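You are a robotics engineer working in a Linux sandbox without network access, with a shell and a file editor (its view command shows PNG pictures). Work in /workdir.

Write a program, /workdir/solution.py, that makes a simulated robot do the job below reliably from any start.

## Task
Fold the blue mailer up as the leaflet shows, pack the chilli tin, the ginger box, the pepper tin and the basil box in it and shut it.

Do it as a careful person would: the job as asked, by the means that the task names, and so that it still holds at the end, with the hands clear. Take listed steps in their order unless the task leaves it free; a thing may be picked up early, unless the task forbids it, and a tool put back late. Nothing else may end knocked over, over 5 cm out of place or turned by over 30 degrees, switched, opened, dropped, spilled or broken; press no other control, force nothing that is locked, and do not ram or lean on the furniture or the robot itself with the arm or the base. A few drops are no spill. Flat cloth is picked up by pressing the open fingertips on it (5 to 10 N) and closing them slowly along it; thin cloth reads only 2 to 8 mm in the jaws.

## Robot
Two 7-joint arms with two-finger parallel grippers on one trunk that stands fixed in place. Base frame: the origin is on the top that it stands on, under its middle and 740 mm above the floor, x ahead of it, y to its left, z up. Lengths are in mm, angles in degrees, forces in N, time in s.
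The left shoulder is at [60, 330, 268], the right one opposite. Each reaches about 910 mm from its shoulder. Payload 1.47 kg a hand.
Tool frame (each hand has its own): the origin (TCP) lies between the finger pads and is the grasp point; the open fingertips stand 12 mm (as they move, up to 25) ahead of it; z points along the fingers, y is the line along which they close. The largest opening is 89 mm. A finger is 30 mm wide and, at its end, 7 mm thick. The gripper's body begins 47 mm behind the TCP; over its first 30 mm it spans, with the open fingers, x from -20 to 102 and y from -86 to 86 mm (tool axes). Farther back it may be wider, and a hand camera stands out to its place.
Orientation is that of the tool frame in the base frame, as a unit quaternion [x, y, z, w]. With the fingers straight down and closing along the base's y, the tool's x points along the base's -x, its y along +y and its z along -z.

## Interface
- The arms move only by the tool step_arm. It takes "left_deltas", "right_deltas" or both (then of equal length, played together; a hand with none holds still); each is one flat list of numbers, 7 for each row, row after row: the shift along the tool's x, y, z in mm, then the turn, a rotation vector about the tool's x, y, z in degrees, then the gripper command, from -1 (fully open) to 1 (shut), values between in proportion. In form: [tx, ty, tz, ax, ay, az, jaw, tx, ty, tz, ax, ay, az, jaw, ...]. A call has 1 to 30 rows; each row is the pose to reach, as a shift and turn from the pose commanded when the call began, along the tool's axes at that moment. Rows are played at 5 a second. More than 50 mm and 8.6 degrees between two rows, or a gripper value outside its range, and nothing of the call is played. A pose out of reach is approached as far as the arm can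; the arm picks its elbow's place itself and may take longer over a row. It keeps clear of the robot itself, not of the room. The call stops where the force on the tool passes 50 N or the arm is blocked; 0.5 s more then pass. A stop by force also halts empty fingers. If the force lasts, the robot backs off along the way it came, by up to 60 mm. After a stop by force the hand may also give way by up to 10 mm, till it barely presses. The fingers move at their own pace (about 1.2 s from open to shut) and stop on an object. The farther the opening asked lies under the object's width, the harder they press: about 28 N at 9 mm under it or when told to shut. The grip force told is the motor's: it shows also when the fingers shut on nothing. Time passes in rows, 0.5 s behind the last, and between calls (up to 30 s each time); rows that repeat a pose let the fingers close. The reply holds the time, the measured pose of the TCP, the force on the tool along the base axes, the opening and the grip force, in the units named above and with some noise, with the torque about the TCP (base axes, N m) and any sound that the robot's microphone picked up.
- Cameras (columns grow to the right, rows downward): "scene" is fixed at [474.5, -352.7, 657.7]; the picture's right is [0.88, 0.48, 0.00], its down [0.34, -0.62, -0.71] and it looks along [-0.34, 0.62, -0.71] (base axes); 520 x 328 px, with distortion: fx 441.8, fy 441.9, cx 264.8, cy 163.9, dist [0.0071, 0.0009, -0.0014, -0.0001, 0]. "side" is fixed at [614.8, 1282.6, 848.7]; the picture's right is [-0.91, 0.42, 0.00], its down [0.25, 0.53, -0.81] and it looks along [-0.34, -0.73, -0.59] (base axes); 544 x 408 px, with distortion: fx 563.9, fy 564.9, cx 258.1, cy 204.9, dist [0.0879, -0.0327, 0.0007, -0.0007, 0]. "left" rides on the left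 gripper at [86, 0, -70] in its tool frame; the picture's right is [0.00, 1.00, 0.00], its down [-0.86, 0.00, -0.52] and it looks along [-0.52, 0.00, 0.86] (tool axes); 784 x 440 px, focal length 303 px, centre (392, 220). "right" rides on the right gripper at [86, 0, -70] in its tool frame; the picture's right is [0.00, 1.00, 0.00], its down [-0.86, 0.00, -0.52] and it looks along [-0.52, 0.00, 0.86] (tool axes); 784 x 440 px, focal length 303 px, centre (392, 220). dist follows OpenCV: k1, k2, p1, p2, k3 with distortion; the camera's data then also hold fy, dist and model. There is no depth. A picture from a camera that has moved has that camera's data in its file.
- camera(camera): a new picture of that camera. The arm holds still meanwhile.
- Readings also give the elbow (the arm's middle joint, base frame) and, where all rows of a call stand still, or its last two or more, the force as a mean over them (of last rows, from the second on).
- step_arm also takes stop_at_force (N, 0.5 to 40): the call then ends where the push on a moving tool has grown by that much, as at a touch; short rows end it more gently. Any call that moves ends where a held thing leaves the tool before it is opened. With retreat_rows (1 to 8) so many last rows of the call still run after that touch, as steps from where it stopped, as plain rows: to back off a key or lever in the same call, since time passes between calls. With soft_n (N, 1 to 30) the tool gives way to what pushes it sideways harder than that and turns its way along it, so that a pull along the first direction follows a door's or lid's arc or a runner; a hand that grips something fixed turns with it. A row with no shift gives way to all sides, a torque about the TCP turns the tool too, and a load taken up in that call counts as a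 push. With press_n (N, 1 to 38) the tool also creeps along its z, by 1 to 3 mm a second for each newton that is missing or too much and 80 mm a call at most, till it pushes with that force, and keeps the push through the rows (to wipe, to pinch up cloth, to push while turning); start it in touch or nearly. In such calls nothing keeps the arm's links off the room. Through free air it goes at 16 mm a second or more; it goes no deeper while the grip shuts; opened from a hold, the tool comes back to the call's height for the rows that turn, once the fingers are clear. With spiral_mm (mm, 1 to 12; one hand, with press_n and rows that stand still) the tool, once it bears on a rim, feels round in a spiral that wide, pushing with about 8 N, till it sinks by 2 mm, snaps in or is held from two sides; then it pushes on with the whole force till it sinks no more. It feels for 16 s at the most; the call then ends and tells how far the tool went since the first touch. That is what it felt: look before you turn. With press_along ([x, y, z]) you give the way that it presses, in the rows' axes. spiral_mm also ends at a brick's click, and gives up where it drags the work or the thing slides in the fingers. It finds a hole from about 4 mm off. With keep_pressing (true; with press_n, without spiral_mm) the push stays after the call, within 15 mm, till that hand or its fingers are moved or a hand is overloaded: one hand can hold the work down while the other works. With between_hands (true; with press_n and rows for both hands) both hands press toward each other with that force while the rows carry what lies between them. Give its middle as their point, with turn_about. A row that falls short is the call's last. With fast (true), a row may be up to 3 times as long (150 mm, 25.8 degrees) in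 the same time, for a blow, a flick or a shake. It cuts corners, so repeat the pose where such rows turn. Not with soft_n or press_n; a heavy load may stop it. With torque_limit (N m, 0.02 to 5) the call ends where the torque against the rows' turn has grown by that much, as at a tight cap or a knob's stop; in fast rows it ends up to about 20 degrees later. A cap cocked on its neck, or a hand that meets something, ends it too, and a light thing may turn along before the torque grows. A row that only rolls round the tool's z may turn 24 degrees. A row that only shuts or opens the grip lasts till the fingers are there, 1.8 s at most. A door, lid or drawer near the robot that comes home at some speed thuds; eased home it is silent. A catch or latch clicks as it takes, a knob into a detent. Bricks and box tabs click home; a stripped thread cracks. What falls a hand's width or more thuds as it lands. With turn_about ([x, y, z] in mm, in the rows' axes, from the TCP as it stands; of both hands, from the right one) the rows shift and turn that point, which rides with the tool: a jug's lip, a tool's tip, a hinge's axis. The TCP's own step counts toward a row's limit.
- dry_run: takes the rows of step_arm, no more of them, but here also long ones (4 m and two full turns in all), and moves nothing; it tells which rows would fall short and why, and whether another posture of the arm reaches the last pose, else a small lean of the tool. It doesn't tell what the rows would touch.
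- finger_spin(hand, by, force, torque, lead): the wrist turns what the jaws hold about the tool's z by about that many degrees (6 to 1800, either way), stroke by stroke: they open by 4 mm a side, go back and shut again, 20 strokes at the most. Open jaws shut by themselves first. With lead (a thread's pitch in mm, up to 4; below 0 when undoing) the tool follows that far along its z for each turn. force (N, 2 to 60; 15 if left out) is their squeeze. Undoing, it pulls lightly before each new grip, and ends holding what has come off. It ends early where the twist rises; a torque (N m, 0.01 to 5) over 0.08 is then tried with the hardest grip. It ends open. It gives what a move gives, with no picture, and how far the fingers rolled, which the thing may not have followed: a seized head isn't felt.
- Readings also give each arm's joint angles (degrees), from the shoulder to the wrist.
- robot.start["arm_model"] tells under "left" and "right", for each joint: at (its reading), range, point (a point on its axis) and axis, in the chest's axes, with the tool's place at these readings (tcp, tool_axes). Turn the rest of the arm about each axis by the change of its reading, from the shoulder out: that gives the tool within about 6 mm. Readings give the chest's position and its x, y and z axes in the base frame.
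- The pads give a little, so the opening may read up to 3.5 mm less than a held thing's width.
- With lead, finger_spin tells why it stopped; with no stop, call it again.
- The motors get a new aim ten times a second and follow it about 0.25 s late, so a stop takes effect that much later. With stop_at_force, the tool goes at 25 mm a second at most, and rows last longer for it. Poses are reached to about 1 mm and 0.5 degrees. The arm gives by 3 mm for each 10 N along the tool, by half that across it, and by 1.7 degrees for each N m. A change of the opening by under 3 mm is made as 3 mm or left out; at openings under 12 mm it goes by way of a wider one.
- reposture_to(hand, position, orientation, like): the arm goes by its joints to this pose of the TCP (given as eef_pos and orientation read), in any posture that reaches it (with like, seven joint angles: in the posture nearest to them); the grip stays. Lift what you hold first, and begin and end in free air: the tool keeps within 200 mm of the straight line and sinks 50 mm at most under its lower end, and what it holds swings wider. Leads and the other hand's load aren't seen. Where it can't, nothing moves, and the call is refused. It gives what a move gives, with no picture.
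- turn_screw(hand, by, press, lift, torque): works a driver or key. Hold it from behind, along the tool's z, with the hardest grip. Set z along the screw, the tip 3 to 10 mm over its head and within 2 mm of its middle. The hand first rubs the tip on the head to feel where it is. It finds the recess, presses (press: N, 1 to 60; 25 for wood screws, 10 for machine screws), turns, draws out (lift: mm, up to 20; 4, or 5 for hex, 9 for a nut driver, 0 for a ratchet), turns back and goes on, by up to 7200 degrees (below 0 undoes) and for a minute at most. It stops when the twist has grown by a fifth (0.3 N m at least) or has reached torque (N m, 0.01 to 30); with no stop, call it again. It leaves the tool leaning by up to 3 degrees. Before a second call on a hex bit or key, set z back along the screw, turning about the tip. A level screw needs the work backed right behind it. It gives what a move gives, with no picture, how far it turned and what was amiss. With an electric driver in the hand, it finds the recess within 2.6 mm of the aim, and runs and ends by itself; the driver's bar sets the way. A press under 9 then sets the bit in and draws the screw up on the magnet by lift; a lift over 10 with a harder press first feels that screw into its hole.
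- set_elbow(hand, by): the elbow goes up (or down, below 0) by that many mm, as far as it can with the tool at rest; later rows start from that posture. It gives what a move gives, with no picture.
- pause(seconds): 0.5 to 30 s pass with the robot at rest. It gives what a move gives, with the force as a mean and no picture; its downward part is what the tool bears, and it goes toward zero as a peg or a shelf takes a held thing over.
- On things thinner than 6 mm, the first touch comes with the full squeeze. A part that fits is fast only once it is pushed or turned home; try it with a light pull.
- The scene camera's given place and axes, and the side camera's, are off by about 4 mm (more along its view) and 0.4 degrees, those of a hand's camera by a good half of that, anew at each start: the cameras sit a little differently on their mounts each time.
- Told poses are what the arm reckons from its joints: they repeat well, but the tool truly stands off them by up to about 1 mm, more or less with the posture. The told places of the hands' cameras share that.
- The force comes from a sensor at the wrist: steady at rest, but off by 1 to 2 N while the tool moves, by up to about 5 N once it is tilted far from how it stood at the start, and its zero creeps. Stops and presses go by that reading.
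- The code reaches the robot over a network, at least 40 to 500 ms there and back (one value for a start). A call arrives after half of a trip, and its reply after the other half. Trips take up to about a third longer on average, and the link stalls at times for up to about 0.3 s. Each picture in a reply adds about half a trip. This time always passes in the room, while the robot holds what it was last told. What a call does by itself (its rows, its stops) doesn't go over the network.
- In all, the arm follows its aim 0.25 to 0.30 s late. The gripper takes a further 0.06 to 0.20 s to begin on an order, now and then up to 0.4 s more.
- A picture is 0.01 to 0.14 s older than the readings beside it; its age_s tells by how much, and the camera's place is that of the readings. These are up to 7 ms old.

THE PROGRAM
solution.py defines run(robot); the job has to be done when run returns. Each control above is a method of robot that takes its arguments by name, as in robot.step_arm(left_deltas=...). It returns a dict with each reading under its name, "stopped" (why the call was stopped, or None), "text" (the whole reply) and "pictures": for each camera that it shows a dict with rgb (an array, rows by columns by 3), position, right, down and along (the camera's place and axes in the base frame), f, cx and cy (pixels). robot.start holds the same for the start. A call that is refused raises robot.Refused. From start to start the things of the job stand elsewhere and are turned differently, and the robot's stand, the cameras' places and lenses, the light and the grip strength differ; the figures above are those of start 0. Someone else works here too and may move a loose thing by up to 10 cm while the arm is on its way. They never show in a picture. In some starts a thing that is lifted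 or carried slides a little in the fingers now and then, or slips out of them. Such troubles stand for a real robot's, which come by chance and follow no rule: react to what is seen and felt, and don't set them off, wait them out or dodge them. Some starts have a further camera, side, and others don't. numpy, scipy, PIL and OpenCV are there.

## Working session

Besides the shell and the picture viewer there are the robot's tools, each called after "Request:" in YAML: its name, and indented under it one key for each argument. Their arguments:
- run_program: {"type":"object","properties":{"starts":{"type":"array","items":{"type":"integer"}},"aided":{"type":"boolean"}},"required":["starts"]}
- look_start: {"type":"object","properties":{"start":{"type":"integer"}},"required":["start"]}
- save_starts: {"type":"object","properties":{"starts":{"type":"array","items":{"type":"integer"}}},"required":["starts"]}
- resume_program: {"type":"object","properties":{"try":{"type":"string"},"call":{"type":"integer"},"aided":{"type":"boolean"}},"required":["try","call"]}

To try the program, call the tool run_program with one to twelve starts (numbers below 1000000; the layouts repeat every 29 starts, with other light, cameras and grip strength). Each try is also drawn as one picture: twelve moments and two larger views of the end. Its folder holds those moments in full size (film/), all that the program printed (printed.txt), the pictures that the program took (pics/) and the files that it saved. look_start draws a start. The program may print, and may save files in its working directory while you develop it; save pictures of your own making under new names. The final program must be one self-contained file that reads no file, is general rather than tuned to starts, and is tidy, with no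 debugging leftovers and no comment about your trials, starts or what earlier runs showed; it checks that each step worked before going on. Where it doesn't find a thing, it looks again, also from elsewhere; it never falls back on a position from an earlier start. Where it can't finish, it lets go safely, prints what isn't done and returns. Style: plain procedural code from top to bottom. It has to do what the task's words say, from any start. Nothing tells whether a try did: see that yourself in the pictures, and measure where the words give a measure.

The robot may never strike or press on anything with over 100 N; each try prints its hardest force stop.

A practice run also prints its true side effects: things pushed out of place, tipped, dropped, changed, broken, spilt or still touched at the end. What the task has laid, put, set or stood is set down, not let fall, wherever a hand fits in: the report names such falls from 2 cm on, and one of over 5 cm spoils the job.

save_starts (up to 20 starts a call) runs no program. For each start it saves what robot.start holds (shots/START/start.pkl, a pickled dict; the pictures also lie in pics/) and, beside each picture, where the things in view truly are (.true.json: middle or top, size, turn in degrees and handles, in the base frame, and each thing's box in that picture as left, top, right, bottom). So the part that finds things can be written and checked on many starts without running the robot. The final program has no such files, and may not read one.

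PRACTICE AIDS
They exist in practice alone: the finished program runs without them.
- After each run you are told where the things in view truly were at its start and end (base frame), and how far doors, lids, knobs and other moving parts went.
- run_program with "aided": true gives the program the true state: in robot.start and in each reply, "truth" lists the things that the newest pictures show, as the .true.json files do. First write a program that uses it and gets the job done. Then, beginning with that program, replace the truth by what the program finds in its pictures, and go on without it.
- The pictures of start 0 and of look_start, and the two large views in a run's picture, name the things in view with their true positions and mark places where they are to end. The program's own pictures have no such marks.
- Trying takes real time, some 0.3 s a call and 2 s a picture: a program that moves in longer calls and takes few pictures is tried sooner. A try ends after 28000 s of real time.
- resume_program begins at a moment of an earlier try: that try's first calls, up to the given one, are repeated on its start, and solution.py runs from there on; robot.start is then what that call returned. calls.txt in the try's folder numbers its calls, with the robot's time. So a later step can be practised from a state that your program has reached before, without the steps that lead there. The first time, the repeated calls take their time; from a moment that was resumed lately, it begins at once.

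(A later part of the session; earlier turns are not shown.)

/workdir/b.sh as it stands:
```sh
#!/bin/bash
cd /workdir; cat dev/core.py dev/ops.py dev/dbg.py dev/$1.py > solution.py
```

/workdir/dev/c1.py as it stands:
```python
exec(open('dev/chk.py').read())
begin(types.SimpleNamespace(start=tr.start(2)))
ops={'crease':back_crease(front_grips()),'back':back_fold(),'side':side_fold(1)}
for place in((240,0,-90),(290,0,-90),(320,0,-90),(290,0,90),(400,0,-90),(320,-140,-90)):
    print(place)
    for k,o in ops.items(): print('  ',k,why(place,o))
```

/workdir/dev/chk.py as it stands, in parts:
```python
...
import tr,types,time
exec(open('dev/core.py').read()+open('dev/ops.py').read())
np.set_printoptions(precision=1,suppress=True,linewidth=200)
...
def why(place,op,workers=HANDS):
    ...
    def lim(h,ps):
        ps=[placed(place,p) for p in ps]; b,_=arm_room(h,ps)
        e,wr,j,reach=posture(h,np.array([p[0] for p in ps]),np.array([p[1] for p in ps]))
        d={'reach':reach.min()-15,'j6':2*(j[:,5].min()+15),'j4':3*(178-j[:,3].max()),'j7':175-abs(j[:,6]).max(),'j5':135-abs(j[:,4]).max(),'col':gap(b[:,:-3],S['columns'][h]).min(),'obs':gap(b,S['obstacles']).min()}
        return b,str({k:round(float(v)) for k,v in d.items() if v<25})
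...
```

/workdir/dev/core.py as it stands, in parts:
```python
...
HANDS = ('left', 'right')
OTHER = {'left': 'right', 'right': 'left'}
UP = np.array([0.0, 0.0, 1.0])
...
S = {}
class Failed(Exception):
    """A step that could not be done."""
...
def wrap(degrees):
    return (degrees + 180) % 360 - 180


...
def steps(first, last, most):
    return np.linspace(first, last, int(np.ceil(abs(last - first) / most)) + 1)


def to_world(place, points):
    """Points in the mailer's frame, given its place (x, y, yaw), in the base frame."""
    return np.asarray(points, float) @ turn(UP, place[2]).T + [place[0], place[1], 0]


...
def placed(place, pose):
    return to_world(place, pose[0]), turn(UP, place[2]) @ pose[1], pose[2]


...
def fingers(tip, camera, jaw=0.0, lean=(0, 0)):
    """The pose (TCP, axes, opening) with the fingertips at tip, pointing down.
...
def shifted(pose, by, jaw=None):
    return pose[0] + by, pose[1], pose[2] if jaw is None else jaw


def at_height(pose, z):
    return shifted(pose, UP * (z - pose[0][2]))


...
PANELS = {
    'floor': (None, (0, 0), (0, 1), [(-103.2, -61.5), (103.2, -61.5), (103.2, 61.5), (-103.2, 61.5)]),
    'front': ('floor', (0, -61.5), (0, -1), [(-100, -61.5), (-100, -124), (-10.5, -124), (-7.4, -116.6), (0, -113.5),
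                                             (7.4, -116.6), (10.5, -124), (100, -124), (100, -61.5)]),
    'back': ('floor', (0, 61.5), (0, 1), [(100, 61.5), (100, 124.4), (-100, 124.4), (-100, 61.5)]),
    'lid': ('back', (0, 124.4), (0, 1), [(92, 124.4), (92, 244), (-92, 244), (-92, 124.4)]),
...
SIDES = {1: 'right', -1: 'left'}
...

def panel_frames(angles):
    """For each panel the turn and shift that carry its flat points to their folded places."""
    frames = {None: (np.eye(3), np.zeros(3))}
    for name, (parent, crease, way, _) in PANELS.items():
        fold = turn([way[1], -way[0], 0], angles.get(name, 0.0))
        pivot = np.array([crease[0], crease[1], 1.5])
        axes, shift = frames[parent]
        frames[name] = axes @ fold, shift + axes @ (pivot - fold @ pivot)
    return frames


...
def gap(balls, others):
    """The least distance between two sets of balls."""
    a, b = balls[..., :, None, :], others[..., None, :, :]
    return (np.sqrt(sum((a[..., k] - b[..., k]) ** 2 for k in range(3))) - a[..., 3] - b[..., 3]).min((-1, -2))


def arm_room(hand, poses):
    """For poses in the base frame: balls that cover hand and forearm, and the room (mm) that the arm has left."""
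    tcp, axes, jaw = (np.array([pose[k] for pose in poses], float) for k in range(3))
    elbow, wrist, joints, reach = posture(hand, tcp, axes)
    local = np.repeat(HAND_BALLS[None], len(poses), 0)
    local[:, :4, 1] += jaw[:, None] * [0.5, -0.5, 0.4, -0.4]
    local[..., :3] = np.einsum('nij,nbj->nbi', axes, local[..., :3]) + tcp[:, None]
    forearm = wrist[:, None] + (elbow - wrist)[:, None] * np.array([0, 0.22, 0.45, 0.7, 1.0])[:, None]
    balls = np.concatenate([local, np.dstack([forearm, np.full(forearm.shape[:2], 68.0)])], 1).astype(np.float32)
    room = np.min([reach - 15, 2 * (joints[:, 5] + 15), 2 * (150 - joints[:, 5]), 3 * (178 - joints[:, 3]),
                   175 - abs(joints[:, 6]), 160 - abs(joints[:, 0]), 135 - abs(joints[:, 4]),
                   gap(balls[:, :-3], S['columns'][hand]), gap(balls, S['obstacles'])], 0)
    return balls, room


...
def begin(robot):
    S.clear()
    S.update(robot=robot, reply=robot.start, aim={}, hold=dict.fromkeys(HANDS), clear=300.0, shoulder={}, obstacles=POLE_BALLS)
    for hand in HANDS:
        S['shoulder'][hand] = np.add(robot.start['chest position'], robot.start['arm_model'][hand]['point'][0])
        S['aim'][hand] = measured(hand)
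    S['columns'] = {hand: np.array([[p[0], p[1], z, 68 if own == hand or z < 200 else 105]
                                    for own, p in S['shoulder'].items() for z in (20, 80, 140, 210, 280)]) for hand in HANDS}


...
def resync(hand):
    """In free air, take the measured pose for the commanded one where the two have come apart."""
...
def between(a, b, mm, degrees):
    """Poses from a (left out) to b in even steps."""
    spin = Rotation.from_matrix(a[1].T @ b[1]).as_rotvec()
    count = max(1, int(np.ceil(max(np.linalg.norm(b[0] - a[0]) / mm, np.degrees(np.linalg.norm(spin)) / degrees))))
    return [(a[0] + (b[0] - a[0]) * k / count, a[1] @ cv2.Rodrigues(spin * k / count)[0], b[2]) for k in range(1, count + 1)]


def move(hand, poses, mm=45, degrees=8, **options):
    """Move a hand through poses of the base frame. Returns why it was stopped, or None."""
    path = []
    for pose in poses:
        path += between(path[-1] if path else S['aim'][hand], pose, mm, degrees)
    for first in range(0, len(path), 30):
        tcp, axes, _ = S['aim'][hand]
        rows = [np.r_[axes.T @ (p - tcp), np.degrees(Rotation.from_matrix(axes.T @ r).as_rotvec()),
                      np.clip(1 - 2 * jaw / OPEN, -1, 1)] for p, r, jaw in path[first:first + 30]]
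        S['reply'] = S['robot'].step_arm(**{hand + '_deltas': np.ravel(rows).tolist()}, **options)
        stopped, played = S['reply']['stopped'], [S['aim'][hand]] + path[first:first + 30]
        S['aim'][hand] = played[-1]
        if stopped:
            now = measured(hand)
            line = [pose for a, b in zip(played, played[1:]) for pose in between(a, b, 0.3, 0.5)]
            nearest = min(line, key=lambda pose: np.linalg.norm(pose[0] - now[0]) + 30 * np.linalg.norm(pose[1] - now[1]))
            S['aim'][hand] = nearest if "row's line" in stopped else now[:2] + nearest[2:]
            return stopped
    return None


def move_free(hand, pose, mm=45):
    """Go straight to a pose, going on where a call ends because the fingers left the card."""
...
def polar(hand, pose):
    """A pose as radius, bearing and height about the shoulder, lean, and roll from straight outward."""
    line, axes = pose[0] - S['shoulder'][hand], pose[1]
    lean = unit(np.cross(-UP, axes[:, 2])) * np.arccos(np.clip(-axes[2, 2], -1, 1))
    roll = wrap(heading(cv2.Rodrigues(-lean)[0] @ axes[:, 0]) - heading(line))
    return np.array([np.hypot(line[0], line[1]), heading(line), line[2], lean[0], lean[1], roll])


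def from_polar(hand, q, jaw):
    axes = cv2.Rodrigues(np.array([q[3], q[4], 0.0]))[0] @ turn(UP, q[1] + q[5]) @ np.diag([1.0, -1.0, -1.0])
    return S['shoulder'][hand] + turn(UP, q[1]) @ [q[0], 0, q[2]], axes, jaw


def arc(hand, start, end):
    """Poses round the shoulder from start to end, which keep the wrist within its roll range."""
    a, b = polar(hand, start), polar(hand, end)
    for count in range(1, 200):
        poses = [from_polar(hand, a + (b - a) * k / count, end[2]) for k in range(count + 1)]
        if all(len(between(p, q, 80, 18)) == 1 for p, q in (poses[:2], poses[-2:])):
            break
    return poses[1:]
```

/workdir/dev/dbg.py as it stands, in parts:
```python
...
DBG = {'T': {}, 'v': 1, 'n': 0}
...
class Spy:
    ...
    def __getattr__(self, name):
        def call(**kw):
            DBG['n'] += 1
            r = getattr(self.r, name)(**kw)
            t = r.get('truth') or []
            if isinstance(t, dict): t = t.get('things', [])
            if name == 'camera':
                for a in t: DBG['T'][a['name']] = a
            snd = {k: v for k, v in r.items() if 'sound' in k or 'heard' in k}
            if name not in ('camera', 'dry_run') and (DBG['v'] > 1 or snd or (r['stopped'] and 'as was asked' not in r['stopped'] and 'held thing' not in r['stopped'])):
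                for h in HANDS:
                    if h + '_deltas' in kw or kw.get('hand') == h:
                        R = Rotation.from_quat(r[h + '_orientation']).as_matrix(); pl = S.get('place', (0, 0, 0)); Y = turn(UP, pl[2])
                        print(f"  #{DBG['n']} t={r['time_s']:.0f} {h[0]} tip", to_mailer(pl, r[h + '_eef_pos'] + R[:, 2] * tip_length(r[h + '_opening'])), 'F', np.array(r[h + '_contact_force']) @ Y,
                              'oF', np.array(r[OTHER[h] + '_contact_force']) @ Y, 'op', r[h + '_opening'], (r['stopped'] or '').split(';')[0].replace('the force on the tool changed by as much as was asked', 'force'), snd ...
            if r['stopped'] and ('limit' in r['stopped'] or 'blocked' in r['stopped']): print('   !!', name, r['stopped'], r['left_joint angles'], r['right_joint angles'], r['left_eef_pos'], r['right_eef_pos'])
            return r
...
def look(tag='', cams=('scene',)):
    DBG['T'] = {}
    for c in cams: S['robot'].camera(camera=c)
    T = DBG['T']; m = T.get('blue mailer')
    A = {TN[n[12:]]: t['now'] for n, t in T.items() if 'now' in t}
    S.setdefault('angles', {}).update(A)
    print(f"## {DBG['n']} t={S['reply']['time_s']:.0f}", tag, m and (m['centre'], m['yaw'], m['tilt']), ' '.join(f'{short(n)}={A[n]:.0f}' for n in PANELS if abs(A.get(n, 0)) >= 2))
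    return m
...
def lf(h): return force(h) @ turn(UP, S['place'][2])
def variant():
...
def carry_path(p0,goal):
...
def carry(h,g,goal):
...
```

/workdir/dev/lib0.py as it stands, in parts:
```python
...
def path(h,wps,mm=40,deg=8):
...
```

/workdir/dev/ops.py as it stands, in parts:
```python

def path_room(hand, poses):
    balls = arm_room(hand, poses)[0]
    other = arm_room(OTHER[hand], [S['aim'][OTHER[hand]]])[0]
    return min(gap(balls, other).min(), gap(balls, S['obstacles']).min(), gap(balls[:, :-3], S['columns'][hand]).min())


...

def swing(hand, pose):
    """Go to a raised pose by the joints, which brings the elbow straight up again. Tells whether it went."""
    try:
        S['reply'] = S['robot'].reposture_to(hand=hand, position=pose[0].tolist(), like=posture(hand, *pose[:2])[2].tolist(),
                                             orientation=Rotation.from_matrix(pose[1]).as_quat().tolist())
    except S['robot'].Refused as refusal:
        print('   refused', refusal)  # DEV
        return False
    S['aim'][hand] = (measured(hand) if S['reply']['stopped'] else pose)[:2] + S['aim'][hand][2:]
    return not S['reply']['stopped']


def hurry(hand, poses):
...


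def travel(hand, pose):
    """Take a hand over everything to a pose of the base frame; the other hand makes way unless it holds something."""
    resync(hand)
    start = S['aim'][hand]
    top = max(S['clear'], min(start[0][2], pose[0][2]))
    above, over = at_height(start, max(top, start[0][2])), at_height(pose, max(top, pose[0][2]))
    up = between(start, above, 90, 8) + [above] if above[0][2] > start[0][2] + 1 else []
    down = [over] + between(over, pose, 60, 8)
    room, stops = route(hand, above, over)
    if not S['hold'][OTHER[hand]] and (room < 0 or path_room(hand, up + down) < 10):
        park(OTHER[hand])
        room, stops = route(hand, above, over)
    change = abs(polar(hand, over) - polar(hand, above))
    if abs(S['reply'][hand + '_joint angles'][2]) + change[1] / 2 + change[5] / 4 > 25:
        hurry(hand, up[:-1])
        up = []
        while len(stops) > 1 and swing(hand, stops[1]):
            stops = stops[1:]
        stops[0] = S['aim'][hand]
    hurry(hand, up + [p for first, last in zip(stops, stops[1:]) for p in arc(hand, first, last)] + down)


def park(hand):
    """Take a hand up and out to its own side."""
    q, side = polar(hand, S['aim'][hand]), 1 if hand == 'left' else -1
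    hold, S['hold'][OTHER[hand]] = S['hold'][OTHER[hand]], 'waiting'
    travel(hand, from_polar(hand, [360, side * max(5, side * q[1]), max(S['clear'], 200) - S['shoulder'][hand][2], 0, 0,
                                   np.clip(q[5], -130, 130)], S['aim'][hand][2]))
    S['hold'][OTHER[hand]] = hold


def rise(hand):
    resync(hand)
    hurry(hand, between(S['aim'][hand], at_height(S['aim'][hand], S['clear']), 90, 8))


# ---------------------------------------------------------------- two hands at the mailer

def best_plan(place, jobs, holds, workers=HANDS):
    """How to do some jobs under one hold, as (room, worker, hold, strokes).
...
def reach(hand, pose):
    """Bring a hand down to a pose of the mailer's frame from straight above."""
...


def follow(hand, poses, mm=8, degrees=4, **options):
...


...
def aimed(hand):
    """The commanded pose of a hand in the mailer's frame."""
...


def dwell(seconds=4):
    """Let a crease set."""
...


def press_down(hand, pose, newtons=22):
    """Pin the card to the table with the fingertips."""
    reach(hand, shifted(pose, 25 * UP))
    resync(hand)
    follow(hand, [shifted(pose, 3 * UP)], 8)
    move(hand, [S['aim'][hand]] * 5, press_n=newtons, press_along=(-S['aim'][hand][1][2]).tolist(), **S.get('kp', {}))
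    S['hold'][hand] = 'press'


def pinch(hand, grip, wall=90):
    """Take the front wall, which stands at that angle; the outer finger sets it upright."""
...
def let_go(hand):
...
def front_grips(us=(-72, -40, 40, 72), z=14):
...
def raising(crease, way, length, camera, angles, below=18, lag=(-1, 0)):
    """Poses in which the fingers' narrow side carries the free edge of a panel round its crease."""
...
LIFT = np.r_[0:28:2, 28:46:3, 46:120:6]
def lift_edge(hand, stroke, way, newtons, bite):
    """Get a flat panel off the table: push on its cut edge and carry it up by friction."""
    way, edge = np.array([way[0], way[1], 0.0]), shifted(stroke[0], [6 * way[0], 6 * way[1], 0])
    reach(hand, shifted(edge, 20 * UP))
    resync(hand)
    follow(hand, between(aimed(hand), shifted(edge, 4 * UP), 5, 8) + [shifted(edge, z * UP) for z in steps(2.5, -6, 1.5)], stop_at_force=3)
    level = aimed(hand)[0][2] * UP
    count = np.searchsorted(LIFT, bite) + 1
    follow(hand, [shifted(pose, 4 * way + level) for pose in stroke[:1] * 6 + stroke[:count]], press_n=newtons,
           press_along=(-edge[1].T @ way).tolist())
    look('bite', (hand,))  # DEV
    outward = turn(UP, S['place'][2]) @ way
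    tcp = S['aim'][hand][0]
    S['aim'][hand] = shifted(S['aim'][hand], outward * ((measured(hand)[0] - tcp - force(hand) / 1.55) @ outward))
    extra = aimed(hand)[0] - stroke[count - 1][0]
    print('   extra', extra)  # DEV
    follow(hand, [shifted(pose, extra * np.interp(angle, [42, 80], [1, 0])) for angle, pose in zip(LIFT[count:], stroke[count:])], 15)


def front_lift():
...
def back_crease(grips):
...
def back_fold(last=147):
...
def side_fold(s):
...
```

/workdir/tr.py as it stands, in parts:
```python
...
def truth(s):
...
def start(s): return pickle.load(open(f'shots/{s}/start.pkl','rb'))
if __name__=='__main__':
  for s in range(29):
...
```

```bash
cd /workdir; python - <<'E'
s=open('dev/ops.py').read()
a=s.index('def path_room'); b=s.index('def swing')
s=s[:a]+'''def mailer_balls():
    frames = panel_frames(S['angles'])
    points = np.vstack([GRIDS[name] @ frames[name][0].T + frames[name][1] for name in PANELS])
    return np.c_[to_world(S['place'], points), np.full(len(points), 8.0)]


def path_room(hand, poses, things=None):
    """The room that a hand's arm has on its way through poses, beside the other arm and some more things."""
    balls, room = arm_room(hand, poses)
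    other = arm_room(OTHER[hand], [S['aim'][OTHER[hand]]])[0]
    return min(gap(balls, other).min(), room.min() + 10, 99 if things is None else gap(balls[:, :-4], things).min())


def route(hand, start, end):
    """The lowest way round the shoulder from over one pose to over another: its spare room and its stops."""
    wanted = min(20, path_room(hand, [start]) - 3, max(-20, path_room(hand, [end]) - 3))
    mailer, best = mailer_balls(), None
    for _, height, aside, out in sorted((height + 4 * abs(aside) + out + 100 * bool(aside or out), height, aside, out)
                                        for height in (80, 125, 170, 230, 295) for aside in (0, 20, -20, 45, -45) for out in (0, 90)):
        above, over = (at_height(pose, max(height, pose[0][2])) for pose in (start, end))
        away = np.array([out, aside, 0, 0, 0, 0])
        stops = [above] + [from_polar(hand, polar(hand, pose) + away, end[2]) for pose in (above, over) if away.any()] + [over]
        room = path_room(hand, [p for first, last in zip(stops, stops[1:]) for p in arc(hand, first, last, 40)], mailer) - wanted
        if best is None or room > best[0] + 3:
            best = room, stops
        if best[0] >= -3:
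            break
    return best


'''+s[b:]
a=s.index('def travel'); b=s.index('# ---------------------------------------------------------------- two hands')
s=s[:a]+'''def travel(hand, pose):
    """Take a hand over everything to a pose of the base frame; the other hand makes way unless it holds something."""
    resync(hand)
    start = S['aim'][hand]
    room, stops = route(hand, start, pose)
    if not S['hold'][OTHER[hand]] and (room < -3 or path_room(hand, [pose]) < 10):
        park(OTHER[hand])
        room, stops = route(hand, start, pose)
    if room < -3 or len(stops) > 2: print('   route', round(room), [p[0] for p in stops])  # DEV
    up = between(start, stops[0], 90, 8) + stops[:1] if stops[0][0][2] > start[0][2] + 1 else []
    change = abs(polar(hand, pose) - polar(hand, start))
    if abs(S['reply'][hand + '_joint angles'][2]) + change[1] / 2 + change[5] / 4 > 30:
        hurry(hand, up[:-1])
        up = []
        while len(stops) > 1 and swing(hand, stops[1]):
            stops = stops[1:]
    across = [p for first, last in zip(stops, stops[1:]) for p in arc(hand, first, last, 80)]
    hurry(hand, up + across + across[-1:] + between(stops[-1], pose, 60, 8))


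def park(hand):
    """Take a hand up and out to its own side."""
    q, side = polar(hand, S['aim'][hand]), 1 if hand == 'left' else -1
    hold, S['hold'][OTHER[hand]] = S['hold'][OTHER[hand]], 'waiting'
    if side * q[1] < 0:
        travel(hand, from_polar(hand, [360, side * 5, 170 - S['shoulder'][hand][2], 0, 0, np.clip(q[5], -130, 130)], S['aim'][hand][2]))
    S['hold'][OTHER[hand]] = hold


def rise(hand, height):
    resync(hand)
    hurry(hand, between(S['aim'][hand], at_height(S['aim'][hand], height), 90, 8))


'''+s[b:]
s=s.replace("level = aimed(hand)[0][2] * UP","level = (aimed(hand)[0] - edge[0]) * UP")
s=s.replace("def press_down(hand, pose, newtons=22):","def press_down(hand, pose, newtons=22, **options):").replace("**S.get('kp', {})","**options")
open('dev/ops.py','w').write(s)
s=open('dev/core.py').read()
s=s.replace("def arc(hand, start, end):","def arc(hand, start, end, mm):")
a=s.index("    for count in range(1, 200):")
s=s[:a]+'''    change = abs(b - a)
    length = np.linalg.norm([change[0], np.radians(change[1]) * max(a[0], b[0]), change[2]])
    count = int(max(length / mm, (abs(b[1] + b[5] - a[1] - a[5]) + np.degrees(change[3] + change[4])) / 18)) + 1
    return [from_polar(hand, a + (b - a) * k / count, end[2]) for k in range(1, count + 1)]
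'''
s=s.replace("135 - abs(joints[:, 4]),","135 - abs(joints[:, 4]), 3 * (joints[:, 1] + 38),")
s=s.replace('''def panel_frames(angles):''','''def grid_on(outline):
    """Points some 25 mm apart that cover a flat panel."""
    low, high = np.min(outline, 0), np.max(outline, 0)
    return np.array([(u, v, 1.5) for u in steps(low[0], high[0], 25) for v in steps(low[1], high[1], 25)
                     if cv2.pointPolygonTest(np.float32(outline), (u, v), True) > -8])


GRIDS = {name: grid_on(panel[3]) for name, panel in PANELS.items()}


def panel_frames(angles):''')
s=s.replace("clear=300.0, ","angles={}, ")
open('dev/core.py','w').write(s)
E
cat >> dev/dbg.py <<'E'
def need(name,lo,hi=999):
    if not lo<=S['angles'].get(name,0)<=hi:
        see('recheck',('scene','side','left','right'))
        if not lo<=S['angles'].get(name,0)<=hi: raise Failed(name)
E
cat > dev/m3.py <<'E'
def side(s,V):
    goal=np.array([330,50*s,S['place'][2]+wrap(-90-S['place'][2])]); n=SIDES[s]
    room,h,g,(be,fe,sl,sr)=best_plan(goal,*side_fold(s)); o=OTHER[h]; print('side',s,room,h,g[0])
    let_go(h); let_go(o); park(h)
    DBG['v']=2; pinch(o,g,S['angles']['front']); DBG['v']=1; look('pinched'); carry(o,g,goal); follow(o,[shifted(aimed(o),-2*UP)])
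    for st,e in ((be,' back ear'),(fe,' front ear')):
        reach(h,st[0]); follow(h,st,12,8); dwell(3); look('pushed',(h,)); follow(h,st[:0:-2]+st[:1],30,8); rise(h,125); see('ear',(h,)); need(n+e,65)
    DBG['v']=2
    lift_edge(h,sl,(s,0),[6,5,7,6][V],20); dwell(3); look('pushed',(h,)); follow(h,[shifted(sl[-8],[s*5,0,0]),shifted(sl[18],[s*10,0,0])],35); rise(h,170); see('side',(h,)); need(n+' outer',30)
    reach(h,shifted(sr[0],[s*10,0,0]))
    for a,b in ((0,10),(10,15),(15,20),(20,23),(23,26)):
        follow(h,sr[a:b],12); look('roll',(h,))
    follow(h,[fingers([s*(106+i)/2,-8,28],270,106-i) for i in (90,94)]+[fingers([s*100,-8,28],270,j) for j in (8,4,0,0,0,0)]); look('squeezed',(h,'scene'))
    move_free(h,shifted(S['aim'][h],0,40)); rise(h,150); see('done',(h,'scene')); DBG['v']=1; need(n+' outer',80)
def main():
    V=variant(); print('variant',V); see('start')
    goal=np.array([320,0,270.])
    room,h,hold,(st,)=best_plan(S['place'],*front_lift()); press_down(OTHER[h],hold,32,keep_pressing=True)
    DBG['v']=2
    lift_edge(h,st,(0,-1),16,28); dwell(2); look('pushed')
    DBG['v']=1
    follow(h,[shifted(st[18],[0,-10,30])],25); let_go(OTHER[h])
    see('front'); need('front',45)
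    places=carry_path(S['place'],goal)
    room,h,g=max(((min(arm_room(h,[placed(p,g) for p in places])[1].min(),best_plan(goal,*back_crease([g]),[h])[0]),h,g) for h in HANDS for g in front_grips()),key=lambda a:a[0])
    print('carry',room,h,g[0]); o=OTHER[h]
    park(o)
    DBG['v']=2; pinch(h,g,S['angles']['front']); look('gripped'); DBG['v']=1
    carry(h,g,goal)
    if V!=2:
        room,_,hold,(st,)=best_plan(S['place'],*back_crease([aimed(h)]),[h])
        press_down(o,hold,20)
        follow(h,st,15); dwell(2); look('lifted')
        let_go(o); park(o)
        follow(h,st[::-1],20); see('down')
    room,_,hold,(st,)=best_plan(S['place'],*back_fold(),[h]); press_down(o,hold,22)
    let_go(h); rise(h,125); see('let go')
    if V==2:
        DBG['v']=2; st=raising((0,61.5),(0,1),239,90,np.r_[LIFT,124:148:6],30,(38,70)); lift_edge(h,st,(0,1),5,20); DBG['v']=1
    else:
        reach(h,shifted(st[0],[0,25,0])); follow(h,st,25)
    dwell(); print(lf(h),lf(o)); look('back pushed')
    follow(h,st[::-2][:8],49); see('back'); need('back',65)
    side(1,V); side(-1,V)
E
./b.sh m3; sed -i 's/for place in(.*/for place in((320,0,-90),(330,50,-90),(240,30,30)):/' dev/c1.py; sed -i "s/'j5':135/'j2':3*(j[:,1].min()+38),'j5':135/" dev/chk.py; python dev/c1.py
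cat > dev/mock.py <<'E'
"""A kinematic stand-in for the robot, to catch plain bugs before a real try."""
import sys,time; sys.path.insert(0,'.')
import tr,numpy as np,runpy
from scipy.spatial.transform import Rotation as Ro
class Mock:
    class Refused(Exception): pass
    def __init__(s,n): s.start=tr.start(n); s.r=dict(s.start); s.T=tr.truth(n)
    def out(s,dt): s.r['time_s']+=dt+0.25; return dict(s.r,stopped=None,truth=list(s.T.values()))
    def step_arm(s,**k):
        for h in('left','right'):
            if h+'_deltas' in k:
                A=np.reshape(k[h+'_deltas'],(-1,7)); a=A[-1]; R=Ro.from_quat(s.r[h+'_orientation']); f=3 if k.get('fast') else 1
                assert len(A)<=30 and np.linalg.norm(np.diff(np.vstack([np.zeros(3),A[:,:3]]),axis=0),axis=1).max()<=50*f
                s.r[h+'_eef_pos']=(s.r[h+'_eef_pos']+R.apply(a[:3])).tolist(); s.r[h+'_orientation']=(R*Ro.from_rotvec(np.radians(a[3:6]))).as_quat().tolist(); s.r[h+'_opening']=round((1-a[6])*44.4,1)
        return s.out(len(A)*.2+.5)
    def reposture_to(s,hand,position,orientation,like): s.r[hand+'_eef_pos']=position; s.r[hand+'_orientation']=orientation; s.r[hand+'_joint angles']=np.round(like).tolist(); return s.out(2)
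    def pause(s,seconds): return s.out(seconds)
    def camera(s,camera): return s.out(0)
if __name__=='__main__':
    g={}; exec(open('solution.py').read(),g); S=g['S']
    see=g['see']
    def see2(tag='',cams=()):
        if 'place' not in S: see(tag)
        print('##',tag,round(S['reply']['time_s']),round(time.process_time(),1))
    def need(n,lo,hi=999): S['angles'][n]=lo+12
    g['see']=see2; g['need']=need; lk=g['look']; g['look']=lambda tag='',cams=('scene',): lk(tag,cams) if 'place' not in S else None
    g['begin'](g['Spy'](Mock(int(sys.argv[1])))); g['main']()
E
python dev/mock.py 2 | grep -v '^  #'
```

```text
(320, 0, -90)
   crease 32 l hold [ 80. 103.] 90{}
      st [-72.  -61.5] 180 {} gap 65 [12, 8, 14]
   back 33 l hold [214.   0.] 0{}
      st [  0.  298.7] 90 {} gap 109 [15, 4, 13]
   side 2 r hold [-72.  -61.5] 180{}
      st [199.9 109. ] 0 {'j7': 20} gap 40 [21, 8, 8]
      st [150.1 -92. ] -90 {'j4': 13, 'col': 4} gap 35 [21, 4, 8]
      st [249. -12.] 0 {'j4': 21, 'col': 17} gap 71 [29, 8, 11]
      st [251.7  -8. ] -90 {'j7': 12, 'col': 24} gap 40 [19, 2, 8]
(330, 50, -90)
   crease 39 l hold [ 80. 103.] 90{}
      st [-72.  -61.5] 180 {} gap 66 [12, 8, 13]
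   back 44 l hold [214.   0.] 0{}
      st [  0.  298.7] 90 {} gap 109 [15, 4, 13]
   side 13 r hold [-72.  -61.5] 180{}
      st [199.9 109. ] 0 {'j7': 16} gap 40 [21, 8, 8]
      st [150.1 -92. ] -90 {} gap 35 [21, 4, 8]
      st [249. -12.] 0 {} gap 71 [29, 8, 11]
      st [251.7  -8. ] -90 {'j7': 21} gap 40 [19, 2, 8]
(240, 30, 30)
   crease 14 r hold [-80. 103.] 0{'j4': 19, 'col': 14, 'obs': 17}
      st [ 72.  -61.5] 0 {} gap 59 [12, 1, 9]
   back -81 r hold [214.   0.] 0{}
      st [ 50.  298.7] 90 {'col': -78} gap -76 [6, 13, 17]
   side 21 l hold [-72.  -61.5] 180{}
      st [199.9 109. ] 0 {} gap 40 [21, 8, 8]
      st [150.1 -92. ] -90 {} gap 35 [21, 4, 8]
      st [249. -12.] 0 {} gap 71 [29, 8, 11]
      st [251.7  -8. ] -90 {} gap 40 [19, 2, 8]
variant 0
## 1 t=0 start ([296.0, 37.0, 2.0], 117.0, 0) 
## start 0 0.5
   extra [ 0. -4. -6.]
## front 27 0.6
carry 31.683671008827716 left [-72.  -61.5  39. ]
## carried 42 0.7
## down 61 0.7
## let go 70 0.8
[0. 0. 0.] [0. 0. 0.]
## back 85 0.8
side 1 13.415610119606498 right [-72.  -61.5  39. ]
## carried 98 0.8
## ear 115 0.8
   route 20 [array([ 439. , -149.9,  125. ]), array([ 477.7, -290.4,  125. ]), array([ 305.9, -174.9,  125. ]), array([ 238. , -100.1,  125. ])]
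## ear 136 0.9
   extra [ 4. -0. -6.]
## side 157 0.9
## done 175 0.9
side -1 13.415610119606535 left [ 72.  -61.5  39. ]
## carried 190 1.0
## ear 207 1.0
   route 20 [array([439. , 149.9, 125. ]), array([477.7, 290.4, 125. ]), array([305.9, 174.9, 125. ]), array([238. , 100.1, 125. ])]
## ear 228 1.0
   extra [-4.  0. -6.]
## side 248 1.1
## done 267 1.1
```

Request:
run_program:
  starts: [2,31,60]
  aided: true

```text
start 2: the program ran to its end; ended at 182 s after 92 calls; force stops 1, the hardest at 50 N; side effects: parcel front is still touched; picture: runs/022_start2/film.png
truly, at the start (base frame, mm): blue mailer middle [296.0, 37.0, 2.0], turned 117.0 degrees; chilli tin middle [126.0, 580.0, 15.0], turned -92.0 degrees; blue mailer inside top [292.0, 35.0, 3.0], turned 117.0 degrees; ginger box middle [206.0, 577.0, 15.0], turned -92.0 degrees; pepper tin middle [286.0, 575.0, 15.0], turned -92.0 degrees; basil box middle [366.0, 572.0, 15.0], turned -92.0 degrees; blue checked towel middle [-26.0, 793.0, 16.0], its own corners [[108.0, 782.0, 1.0], [63.0, 856.0, 5.0], [-166.0, 781.0, 3.0], [-64.0, 656.0, 1.0]], 30% lying open; blue mailer left front ear middle [435.0, -35.0, 2.0], turned to -0.0 degrees (shut 90.0, open 0.0); blue mailer front wall middle [378.0, 79.0, 2.0], turned to 0.0 degrees (shut 90.0, open 0.0); blue mailer left outer wall middle [357.0, -84.0, 2.0], turned to 0.0 degrees (shut 90.0, open 0.0); green napkin middle [253.0, 786.0, 18.0], its own corners [[283.0, 770.0, 1.0], [293.0, 891.0, 10.0], [157.0, 781.0, 51.0], [183.0, 709.0, 1.0]], 30% lying open; blue mailer left wall top middle [373.0, -115.0, 2.0], turned to 0.0 degrees (shut 90.0, open 0.0); blue mailer left inner wall middle [388.0, -145.0, 2.0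], turned to 0.0 degrees (shut 90.0, open 0.0); blue mailer right front ear middle [320.0, 192.0, 2.0], turned to -0.0 degrees (shut 90.0, open 0.0); white parts tray middle [246.0, 576.0, 6.0], turned -92.0 degrees; blue mailer left back ear middle [272.0, -118.0, 2.0], turned to 0.0 degrees (shut 90.0, open 0.0)
truly, at the end (base frame, mm): blue mailer middle [333.0, 47.0, 2.0], turned -90.0 degrees; chilli tin middle [126.0, 580.0, 15.0], turned -92.0 degrees; blue mailer inside top [337.0, 47.0, 3.0], turned -90.0 degrees; ginger box middle [206.0, 577.0, 15.0], turned -92.0 degrees; pepper tin middle [286.0, 575.0, 15.0], turned -92.0 degrees; basil box middle [366.0, 572.0, 15.0], turned -92.0 degrees; blue mailer left front ear middle [271.0, 175.0, 32.0], turned to -0.0 degrees (shut 90.0, open 0.0); blue mailer front wall middle [271.0, 48.0, 33.0], turned to 88.9 degrees (shut 90.0, open 0.0); blue mailer left outer wall middle [333.0, 182.0, 2.0], turned to 0.4 degrees (shut 90.0, open 0.0); blue mailer left wall top middle [333.0, 217.0, 2.0], turned to -0.2 degrees (shut 90.0, open 0.0); blue mailer left back ear middle [405.0, 175.0, 30.0], turned to -0.9 degrees (shut 90.0, open 0.0); blue mailer left inner wall middle [333.0, 252.0, 2.0], turned to -0.3 degrees (shut 90.0, open 0.0); blue mailer back wall middle [404.0, 47.0, 32.0], turned to 71.4 degrees (shut 90.0, open 0.0); blue mailer right lid wing middle [433.0, -68.0, 119.0], turned to 0.4 degrees (shut 90.0, open 0.0); blue mailer right inner wall middle [332.0, -157.0, 2.0], turned to -0.1 degrees (shut 90.0, open 0.0); blue mailer right front ear middle [298.0, -54.0, 32.0], turned to 87.6 degrees (shut 90.0, open 0.0)
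truly, parts that move: blue mailer left front ear turns from 90 (shut) to 0 (open) degrees: -0 at the start, -0 to -0 on the way, -0 at the end; blue mailer front wall turns from 90 (shut) to 0 (open) degrees: 0 at the start, 0 to 89.7 on the way, 88.9 at the end; blue mailer left outer wall turns from 90 (shut) to 0 (open) degrees: 0 at the start, -0.7 to 0.7 on the way, 0.4 at the end; blue mailer left wall top turns from 90 (shut) to 0 (open) degrees: 0 at the start, -0.7 to 0 on the way, -0.2 at the end; blue mailer left inner wall turns from 90 (shut) to 0 (open) degrees: 0 at the start, -0.6 to 0 on the way, -0.3 at the end; blue mailer right front ear turns from 90 (shut) to 0 (open) degrees: -0 at the start, -0 to 152.5 on the way, 87.6 at the end; blue mailer left back ear turns from 90 (shut) to 0 (open) degrees: 0 at the start, -0.9 to 0.2 on the way, -0.9 at the end; blue mailer back wall turns from 90 (shut) to 0 (open) degrees: -0 at the start, -0 to 76.3 on the way, 71.4 at the end

start 31: the program ran to its end; ended at 199 s after 94 calls; force stops 1, the hardest at 52 N; side effects: parcel front is still touched; picture: runs/022_start31/film.png
truly, at the start (base frame, mm): blue mailer middle [296.0, 37.0, 2.0], turned 117.0 degrees; chilli tin middle [126.0, 580.0, 15.0], turned -92.0 degrees; blue mailer inside top [292.0, 35.0, 3.0], turned 117.0 degrees; ginger box middle [206.0, 577.0, 15.0], turned -92.0 degrees; pepper tin middle [286.0, 575.0, 15.0], turned -92.0 degrees; basil box middle [366.0, 572.0, 15.0], turned -92.0 degrees; blue checked towel middle [-26.0, 793.0, 16.0], its own corners [[108.0, 782.0, 1.0], [63.0, 856.0, 5.0], [-166.0, 781.0, 3.0], [-64.0, 656.0, 1.0]], 30% lying open; blue mailer left front ear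 middle [435.0, -35.0, 2.0], turned to -0.0 degrees (shut 90.0, open 0.0); blue mailer front wall middle [378.0, 79.0, 2.0], turned to 0.0 degrees (shut 90.0, open 0.0); green napkin middle [253.0, 786.0, 18.0], its own corners [[283.0, 770.0, 1.0], [293.0, 891.0, 10.0], [157.0, 781.0, 51.0], [183.0, 709.0, 1.0]], 30% lying open; blue mailer left outer wall middle [357.0, -84.0, 2.0], turned to 0.0 degrees (shut 90.0, open 0.0); blue mailer left wall top middle [373.0, -115.0, 2.0], turned to 0.0 degrees (shut 90.0, open 0.0); blue mailer left inner wall middle [388.0, -145.0, 2.0], turned to 0.0 degrees (shut 90.0, open 0.0); blue mailer right front ear middle [320.0, 192.0, 2.0], turned to -0.0 degrees (shut 90.0, open 0.0); white parts tray middle [246.0, 576.0, 6.0], turned -92.0 degrees; blue mailer left back ear middle [272.0, -118.0, 2.0], turned to 0.0 degrees (shut 90.0, open 0.0)
truly, at the end (base frame, mm): blue mailer middle [331.0, 50.0, 2.0], turned -90.0 degrees; chilli tin middle [126.0, 580.0, 15.0], turned -92.0 degrees; blue mailer inside top [335.0, 50.0, 3.0], turned -90.0 degrees; ginger box middle [206.0, 577.0, 15.0], turned -92.0 degrees; pepper tin middle [286.0, 575.0, 15.0], turned -92.0 degrees; basil box middle [366.0, 572.0, 15.0], turned -92.0 degrees; blue mailer left front ear middle [270.0, 178.0, 32.0], turned to -0.0 degrees (shut 90.0, open 0.0); blue mailer front wall middle [269.0, 50.0, 33.0], turned to 89.6 degrees (shut 90.0, open 0.0); blue mailer left outer wall middle [331.0, 185.0, 2.0], turned to 0.2 degrees (shut 90.0, open 0.0); blue mailer left wall top middle [331.0, 220.0, 2.0], turned to 0.2 degrees (shut 90.0, open 0.0); blue mailer left back ear middle [403.0, 177.0, 30.0], turned to -1.0 degrees (shut 90.0,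 open 0.0); blue mailer left inner wall middle [331.0, 254.0, 2.0], turned to 0.2 degrees (shut 90.0, open 0.0); blue mailer back wall middle [403.0, 50.0, 31.0], turned to 70.4 degrees (shut 90.0, open 0.0); blue mailer right lid wing middle [431.0, -66.0, 119.0], turned to 0.3 degrees (shut 90.0, open 0.0); blue mailer right inner wall middle [330.0, -154.0, 2.0], turned to -0.2 degrees (shut 90.0, open 0.0); blue mailer right front ear middle [296.0, -51.0, 32.0], turned to 87.3 degrees (shut 90.0, open 0.0)
truly, parts that move: blue mailer left front ear turns from 90 (shut) to 0 (open) degrees: -0 at the start, -0 to -0 on the way, -0 at the end; blue mailer front wall turns from 90 (shut) to 0 (open) degrees: 0 at the start, 0 to 89.9 on the way, 89.6 at the end; blue mailer left outer wall turns from 90 (shut) to 0 (open) degrees: 0 at the start, -0.6 to 0.3 on the way, 0.2 at the end; blue mailer left wall top turns from 90 (shut) to 0 (open) degrees: 0 at the start, 0 to 0.3 on the way, 0.2 at the end; blue mailer left inner wall turns from 90 (shut) to 0 (open) degrees: 0 at the start, 0 to 0.2 on the way, 0.2 at the end; blue mailer right front ear turns from 90 (shut) to 0 (open) degrees: -0 at the start, -0 to 152.3 on the way, 87.3 at the end; blue mailer left back ear turns from 90 (shut) to 0 (open) degrees: 0 at the start, -1.1 to 0.3 on the way, -1 at the end; blue mailer back wall turns from 90 (shut) to 0 (open) degrees: -0 at the start, -0 to 76.4 on the way, 70.4 at the end

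start 60: the program ran to its end; ended at 111 s after 48 calls; force stops 1, the hardest at 51 N; side effects: parcel right inner is still touched; picture: runs/022_start60/film.png
truly, at the start (base frame, mm): blue mailer middle [296.0, 37.0, 2.0], turned 117.0 degrees; chilli tin middle [126.0, 580.0, 15.0], turned -92.0 degrees; blue mailer inside top [292.0, 35.0, 3.0], turned 117.0 degrees; ginger box middle [206.0, 577.0, 15.0], turned -92.0 degrees; pepper tin middle [286.0, 575.0, 15.0], turned -92.0 degrees; basil box middle [366.0, 572.0, 15.0], turned -92.0 degrees; blue mailer left front ear middle [435.0, -35.0, 2.0], turned to -0.0 degrees (shut 90.0, open 0.0); blue mailer front wall middle [378.0, 79.0, 2.0], turned to 0.0 degrees (shut 90.0, open 0.0); blue mailer left outer wall middle [357.0, -84.0, 2.0], turned to 0.0 degrees (shut 90.0, open 0.0); blue mailer left wall top middle [373.0, -115.0, 2.0], turned to 0.0 degrees (shut 90.0, open 0.0); blue mailer left inner wall middle [388.0, -145.0, 2.0], turned to 0.0 degrees (shut 90.0, open 0.0); blue mailer right front ear middle [320.0, 192.0, 2.0], turned to -0.0 degrees (shut 90.0, open 0.0); blue mailer left back ear middle [272.0, -118.0, 2.0], turned to 0.0 degrees (shut 90.0, open 0.0); blue mailer back wall middle [213.0, -5.0, 2.0], turned to -0.0 degrees (shut 90.0, open 0.0); blue checked towel middle [-26.0, 793.0, 16.0], its own corners [[108.0, 782.0, 1.0], [63.0, 856.0, 5.0], [-166.0, 781.0, 3.0], [-64.0, 656.0, 1.0]], 30% lying open; blue mailer right outer wall middle [235.0, 157.0, 2.0], turned to 0.0 degrees (shut 90.0, open 0.0)
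truly, at the end (base frame, mm): blue mailer middle [332.0, 1.0, 2.0], turned -92.0 degrees; chilli tin middle [126.0, 580.0, 15.0], turned -92.0 degrees; blue mailer inside top [336.0, 0.0, 3.0], turned -92.0 degrees; ginger box middle [206.0, 577.0, 15.0], turned -92.0 degrees; pepper tin middle [286.0, 575.0, 15.0], turned -92.0 degrees; basil box middle [366.0, 572.0, 15.0], turned -92.0 degrees; blue mailer right inner wall middle [325.0, -203.0, 2.0], turned to 0.3 degrees (shut 90.0, open 0.0); blue mailer right wall top middle [326.0, -169.0, 2.0], turned to -0.2 degrees (shut 90.0, open 0.0); blue mailer right outer wall middle [327.0, -134.0, 2.0], turned to -0.0 degrees (shut 90.0, open 0.0); blue mailer right front ear middle [246.0, -124.0, 24.0], turned to -0.9 degrees (shut 90.0, open 0.0); blue mailer right back ear middle [419.0, -130.0, 4.0], turned to 1.3 degrees (shut 90.0, open 0.0); blue mailer tuck flap middle [591.0, -9.0, 67.0], turned to 1.0 degrees (shut 90.0, open 0.0); blue mailer lid middle [511.0, -6.0, 31.0], turned to 19.6 degrees (shut 90.0, open 0.0); blue mailer right lid wing middle [508.0, -121.0, 31.0], turned to 0.7 degrees (shut 90.0, open 0.0); blue mailer left lid wing middle [516.0, 109.0, 31.0], turned to 0.3 degrees (shut 90.0, open 0.0); blue mailer front wall middle [250.0, 4.0, 25.0], turned to 50.0 degrees (shut 90.0, open 0.0)
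truly, parts that move: blue mailer left front ear turns from 90 (shut) to 0 (open) degrees: -0 at the start, -0.1 to -0 on the way, -0.1 at the end; blue mailer front wall turns from 90 (shut) to 0 (open) degrees: 0 at the start, 0 to 89.2 on the way, 50 at the end; blue mailer left outer wall turns from 90 (shut) to 0 (open) degrees: 0 at the start, -0.9 to 0.3 on the way, 0.3 at the end; blue mailer left wall top turns from 90 (shut) to 0 (open) degrees: 0 at the start, 0 to 0 on the way, -0 at the end; blue mailer left inner wall turns from 90 (shut) to 0 (open) degrees: 0 at the start, 0 to 0 on the way, -0 at the end; blue mailer right front ear turns from 90 (shut) to 0 (open) degrees: -0 at the start, -0.9 to -0 on the way, -0.9 at the end; blue mailer left back ear turns from 90 (shut) to 0 (open) degrees: 0 at the start, 0 to 0.1 on the way, 0.1 at the end; blue mailer back wall turns from 90 (shut) to 0 (open) degrees: -0 at the start, -0.2 to 4.4 on the way, 4.4 at the end
```

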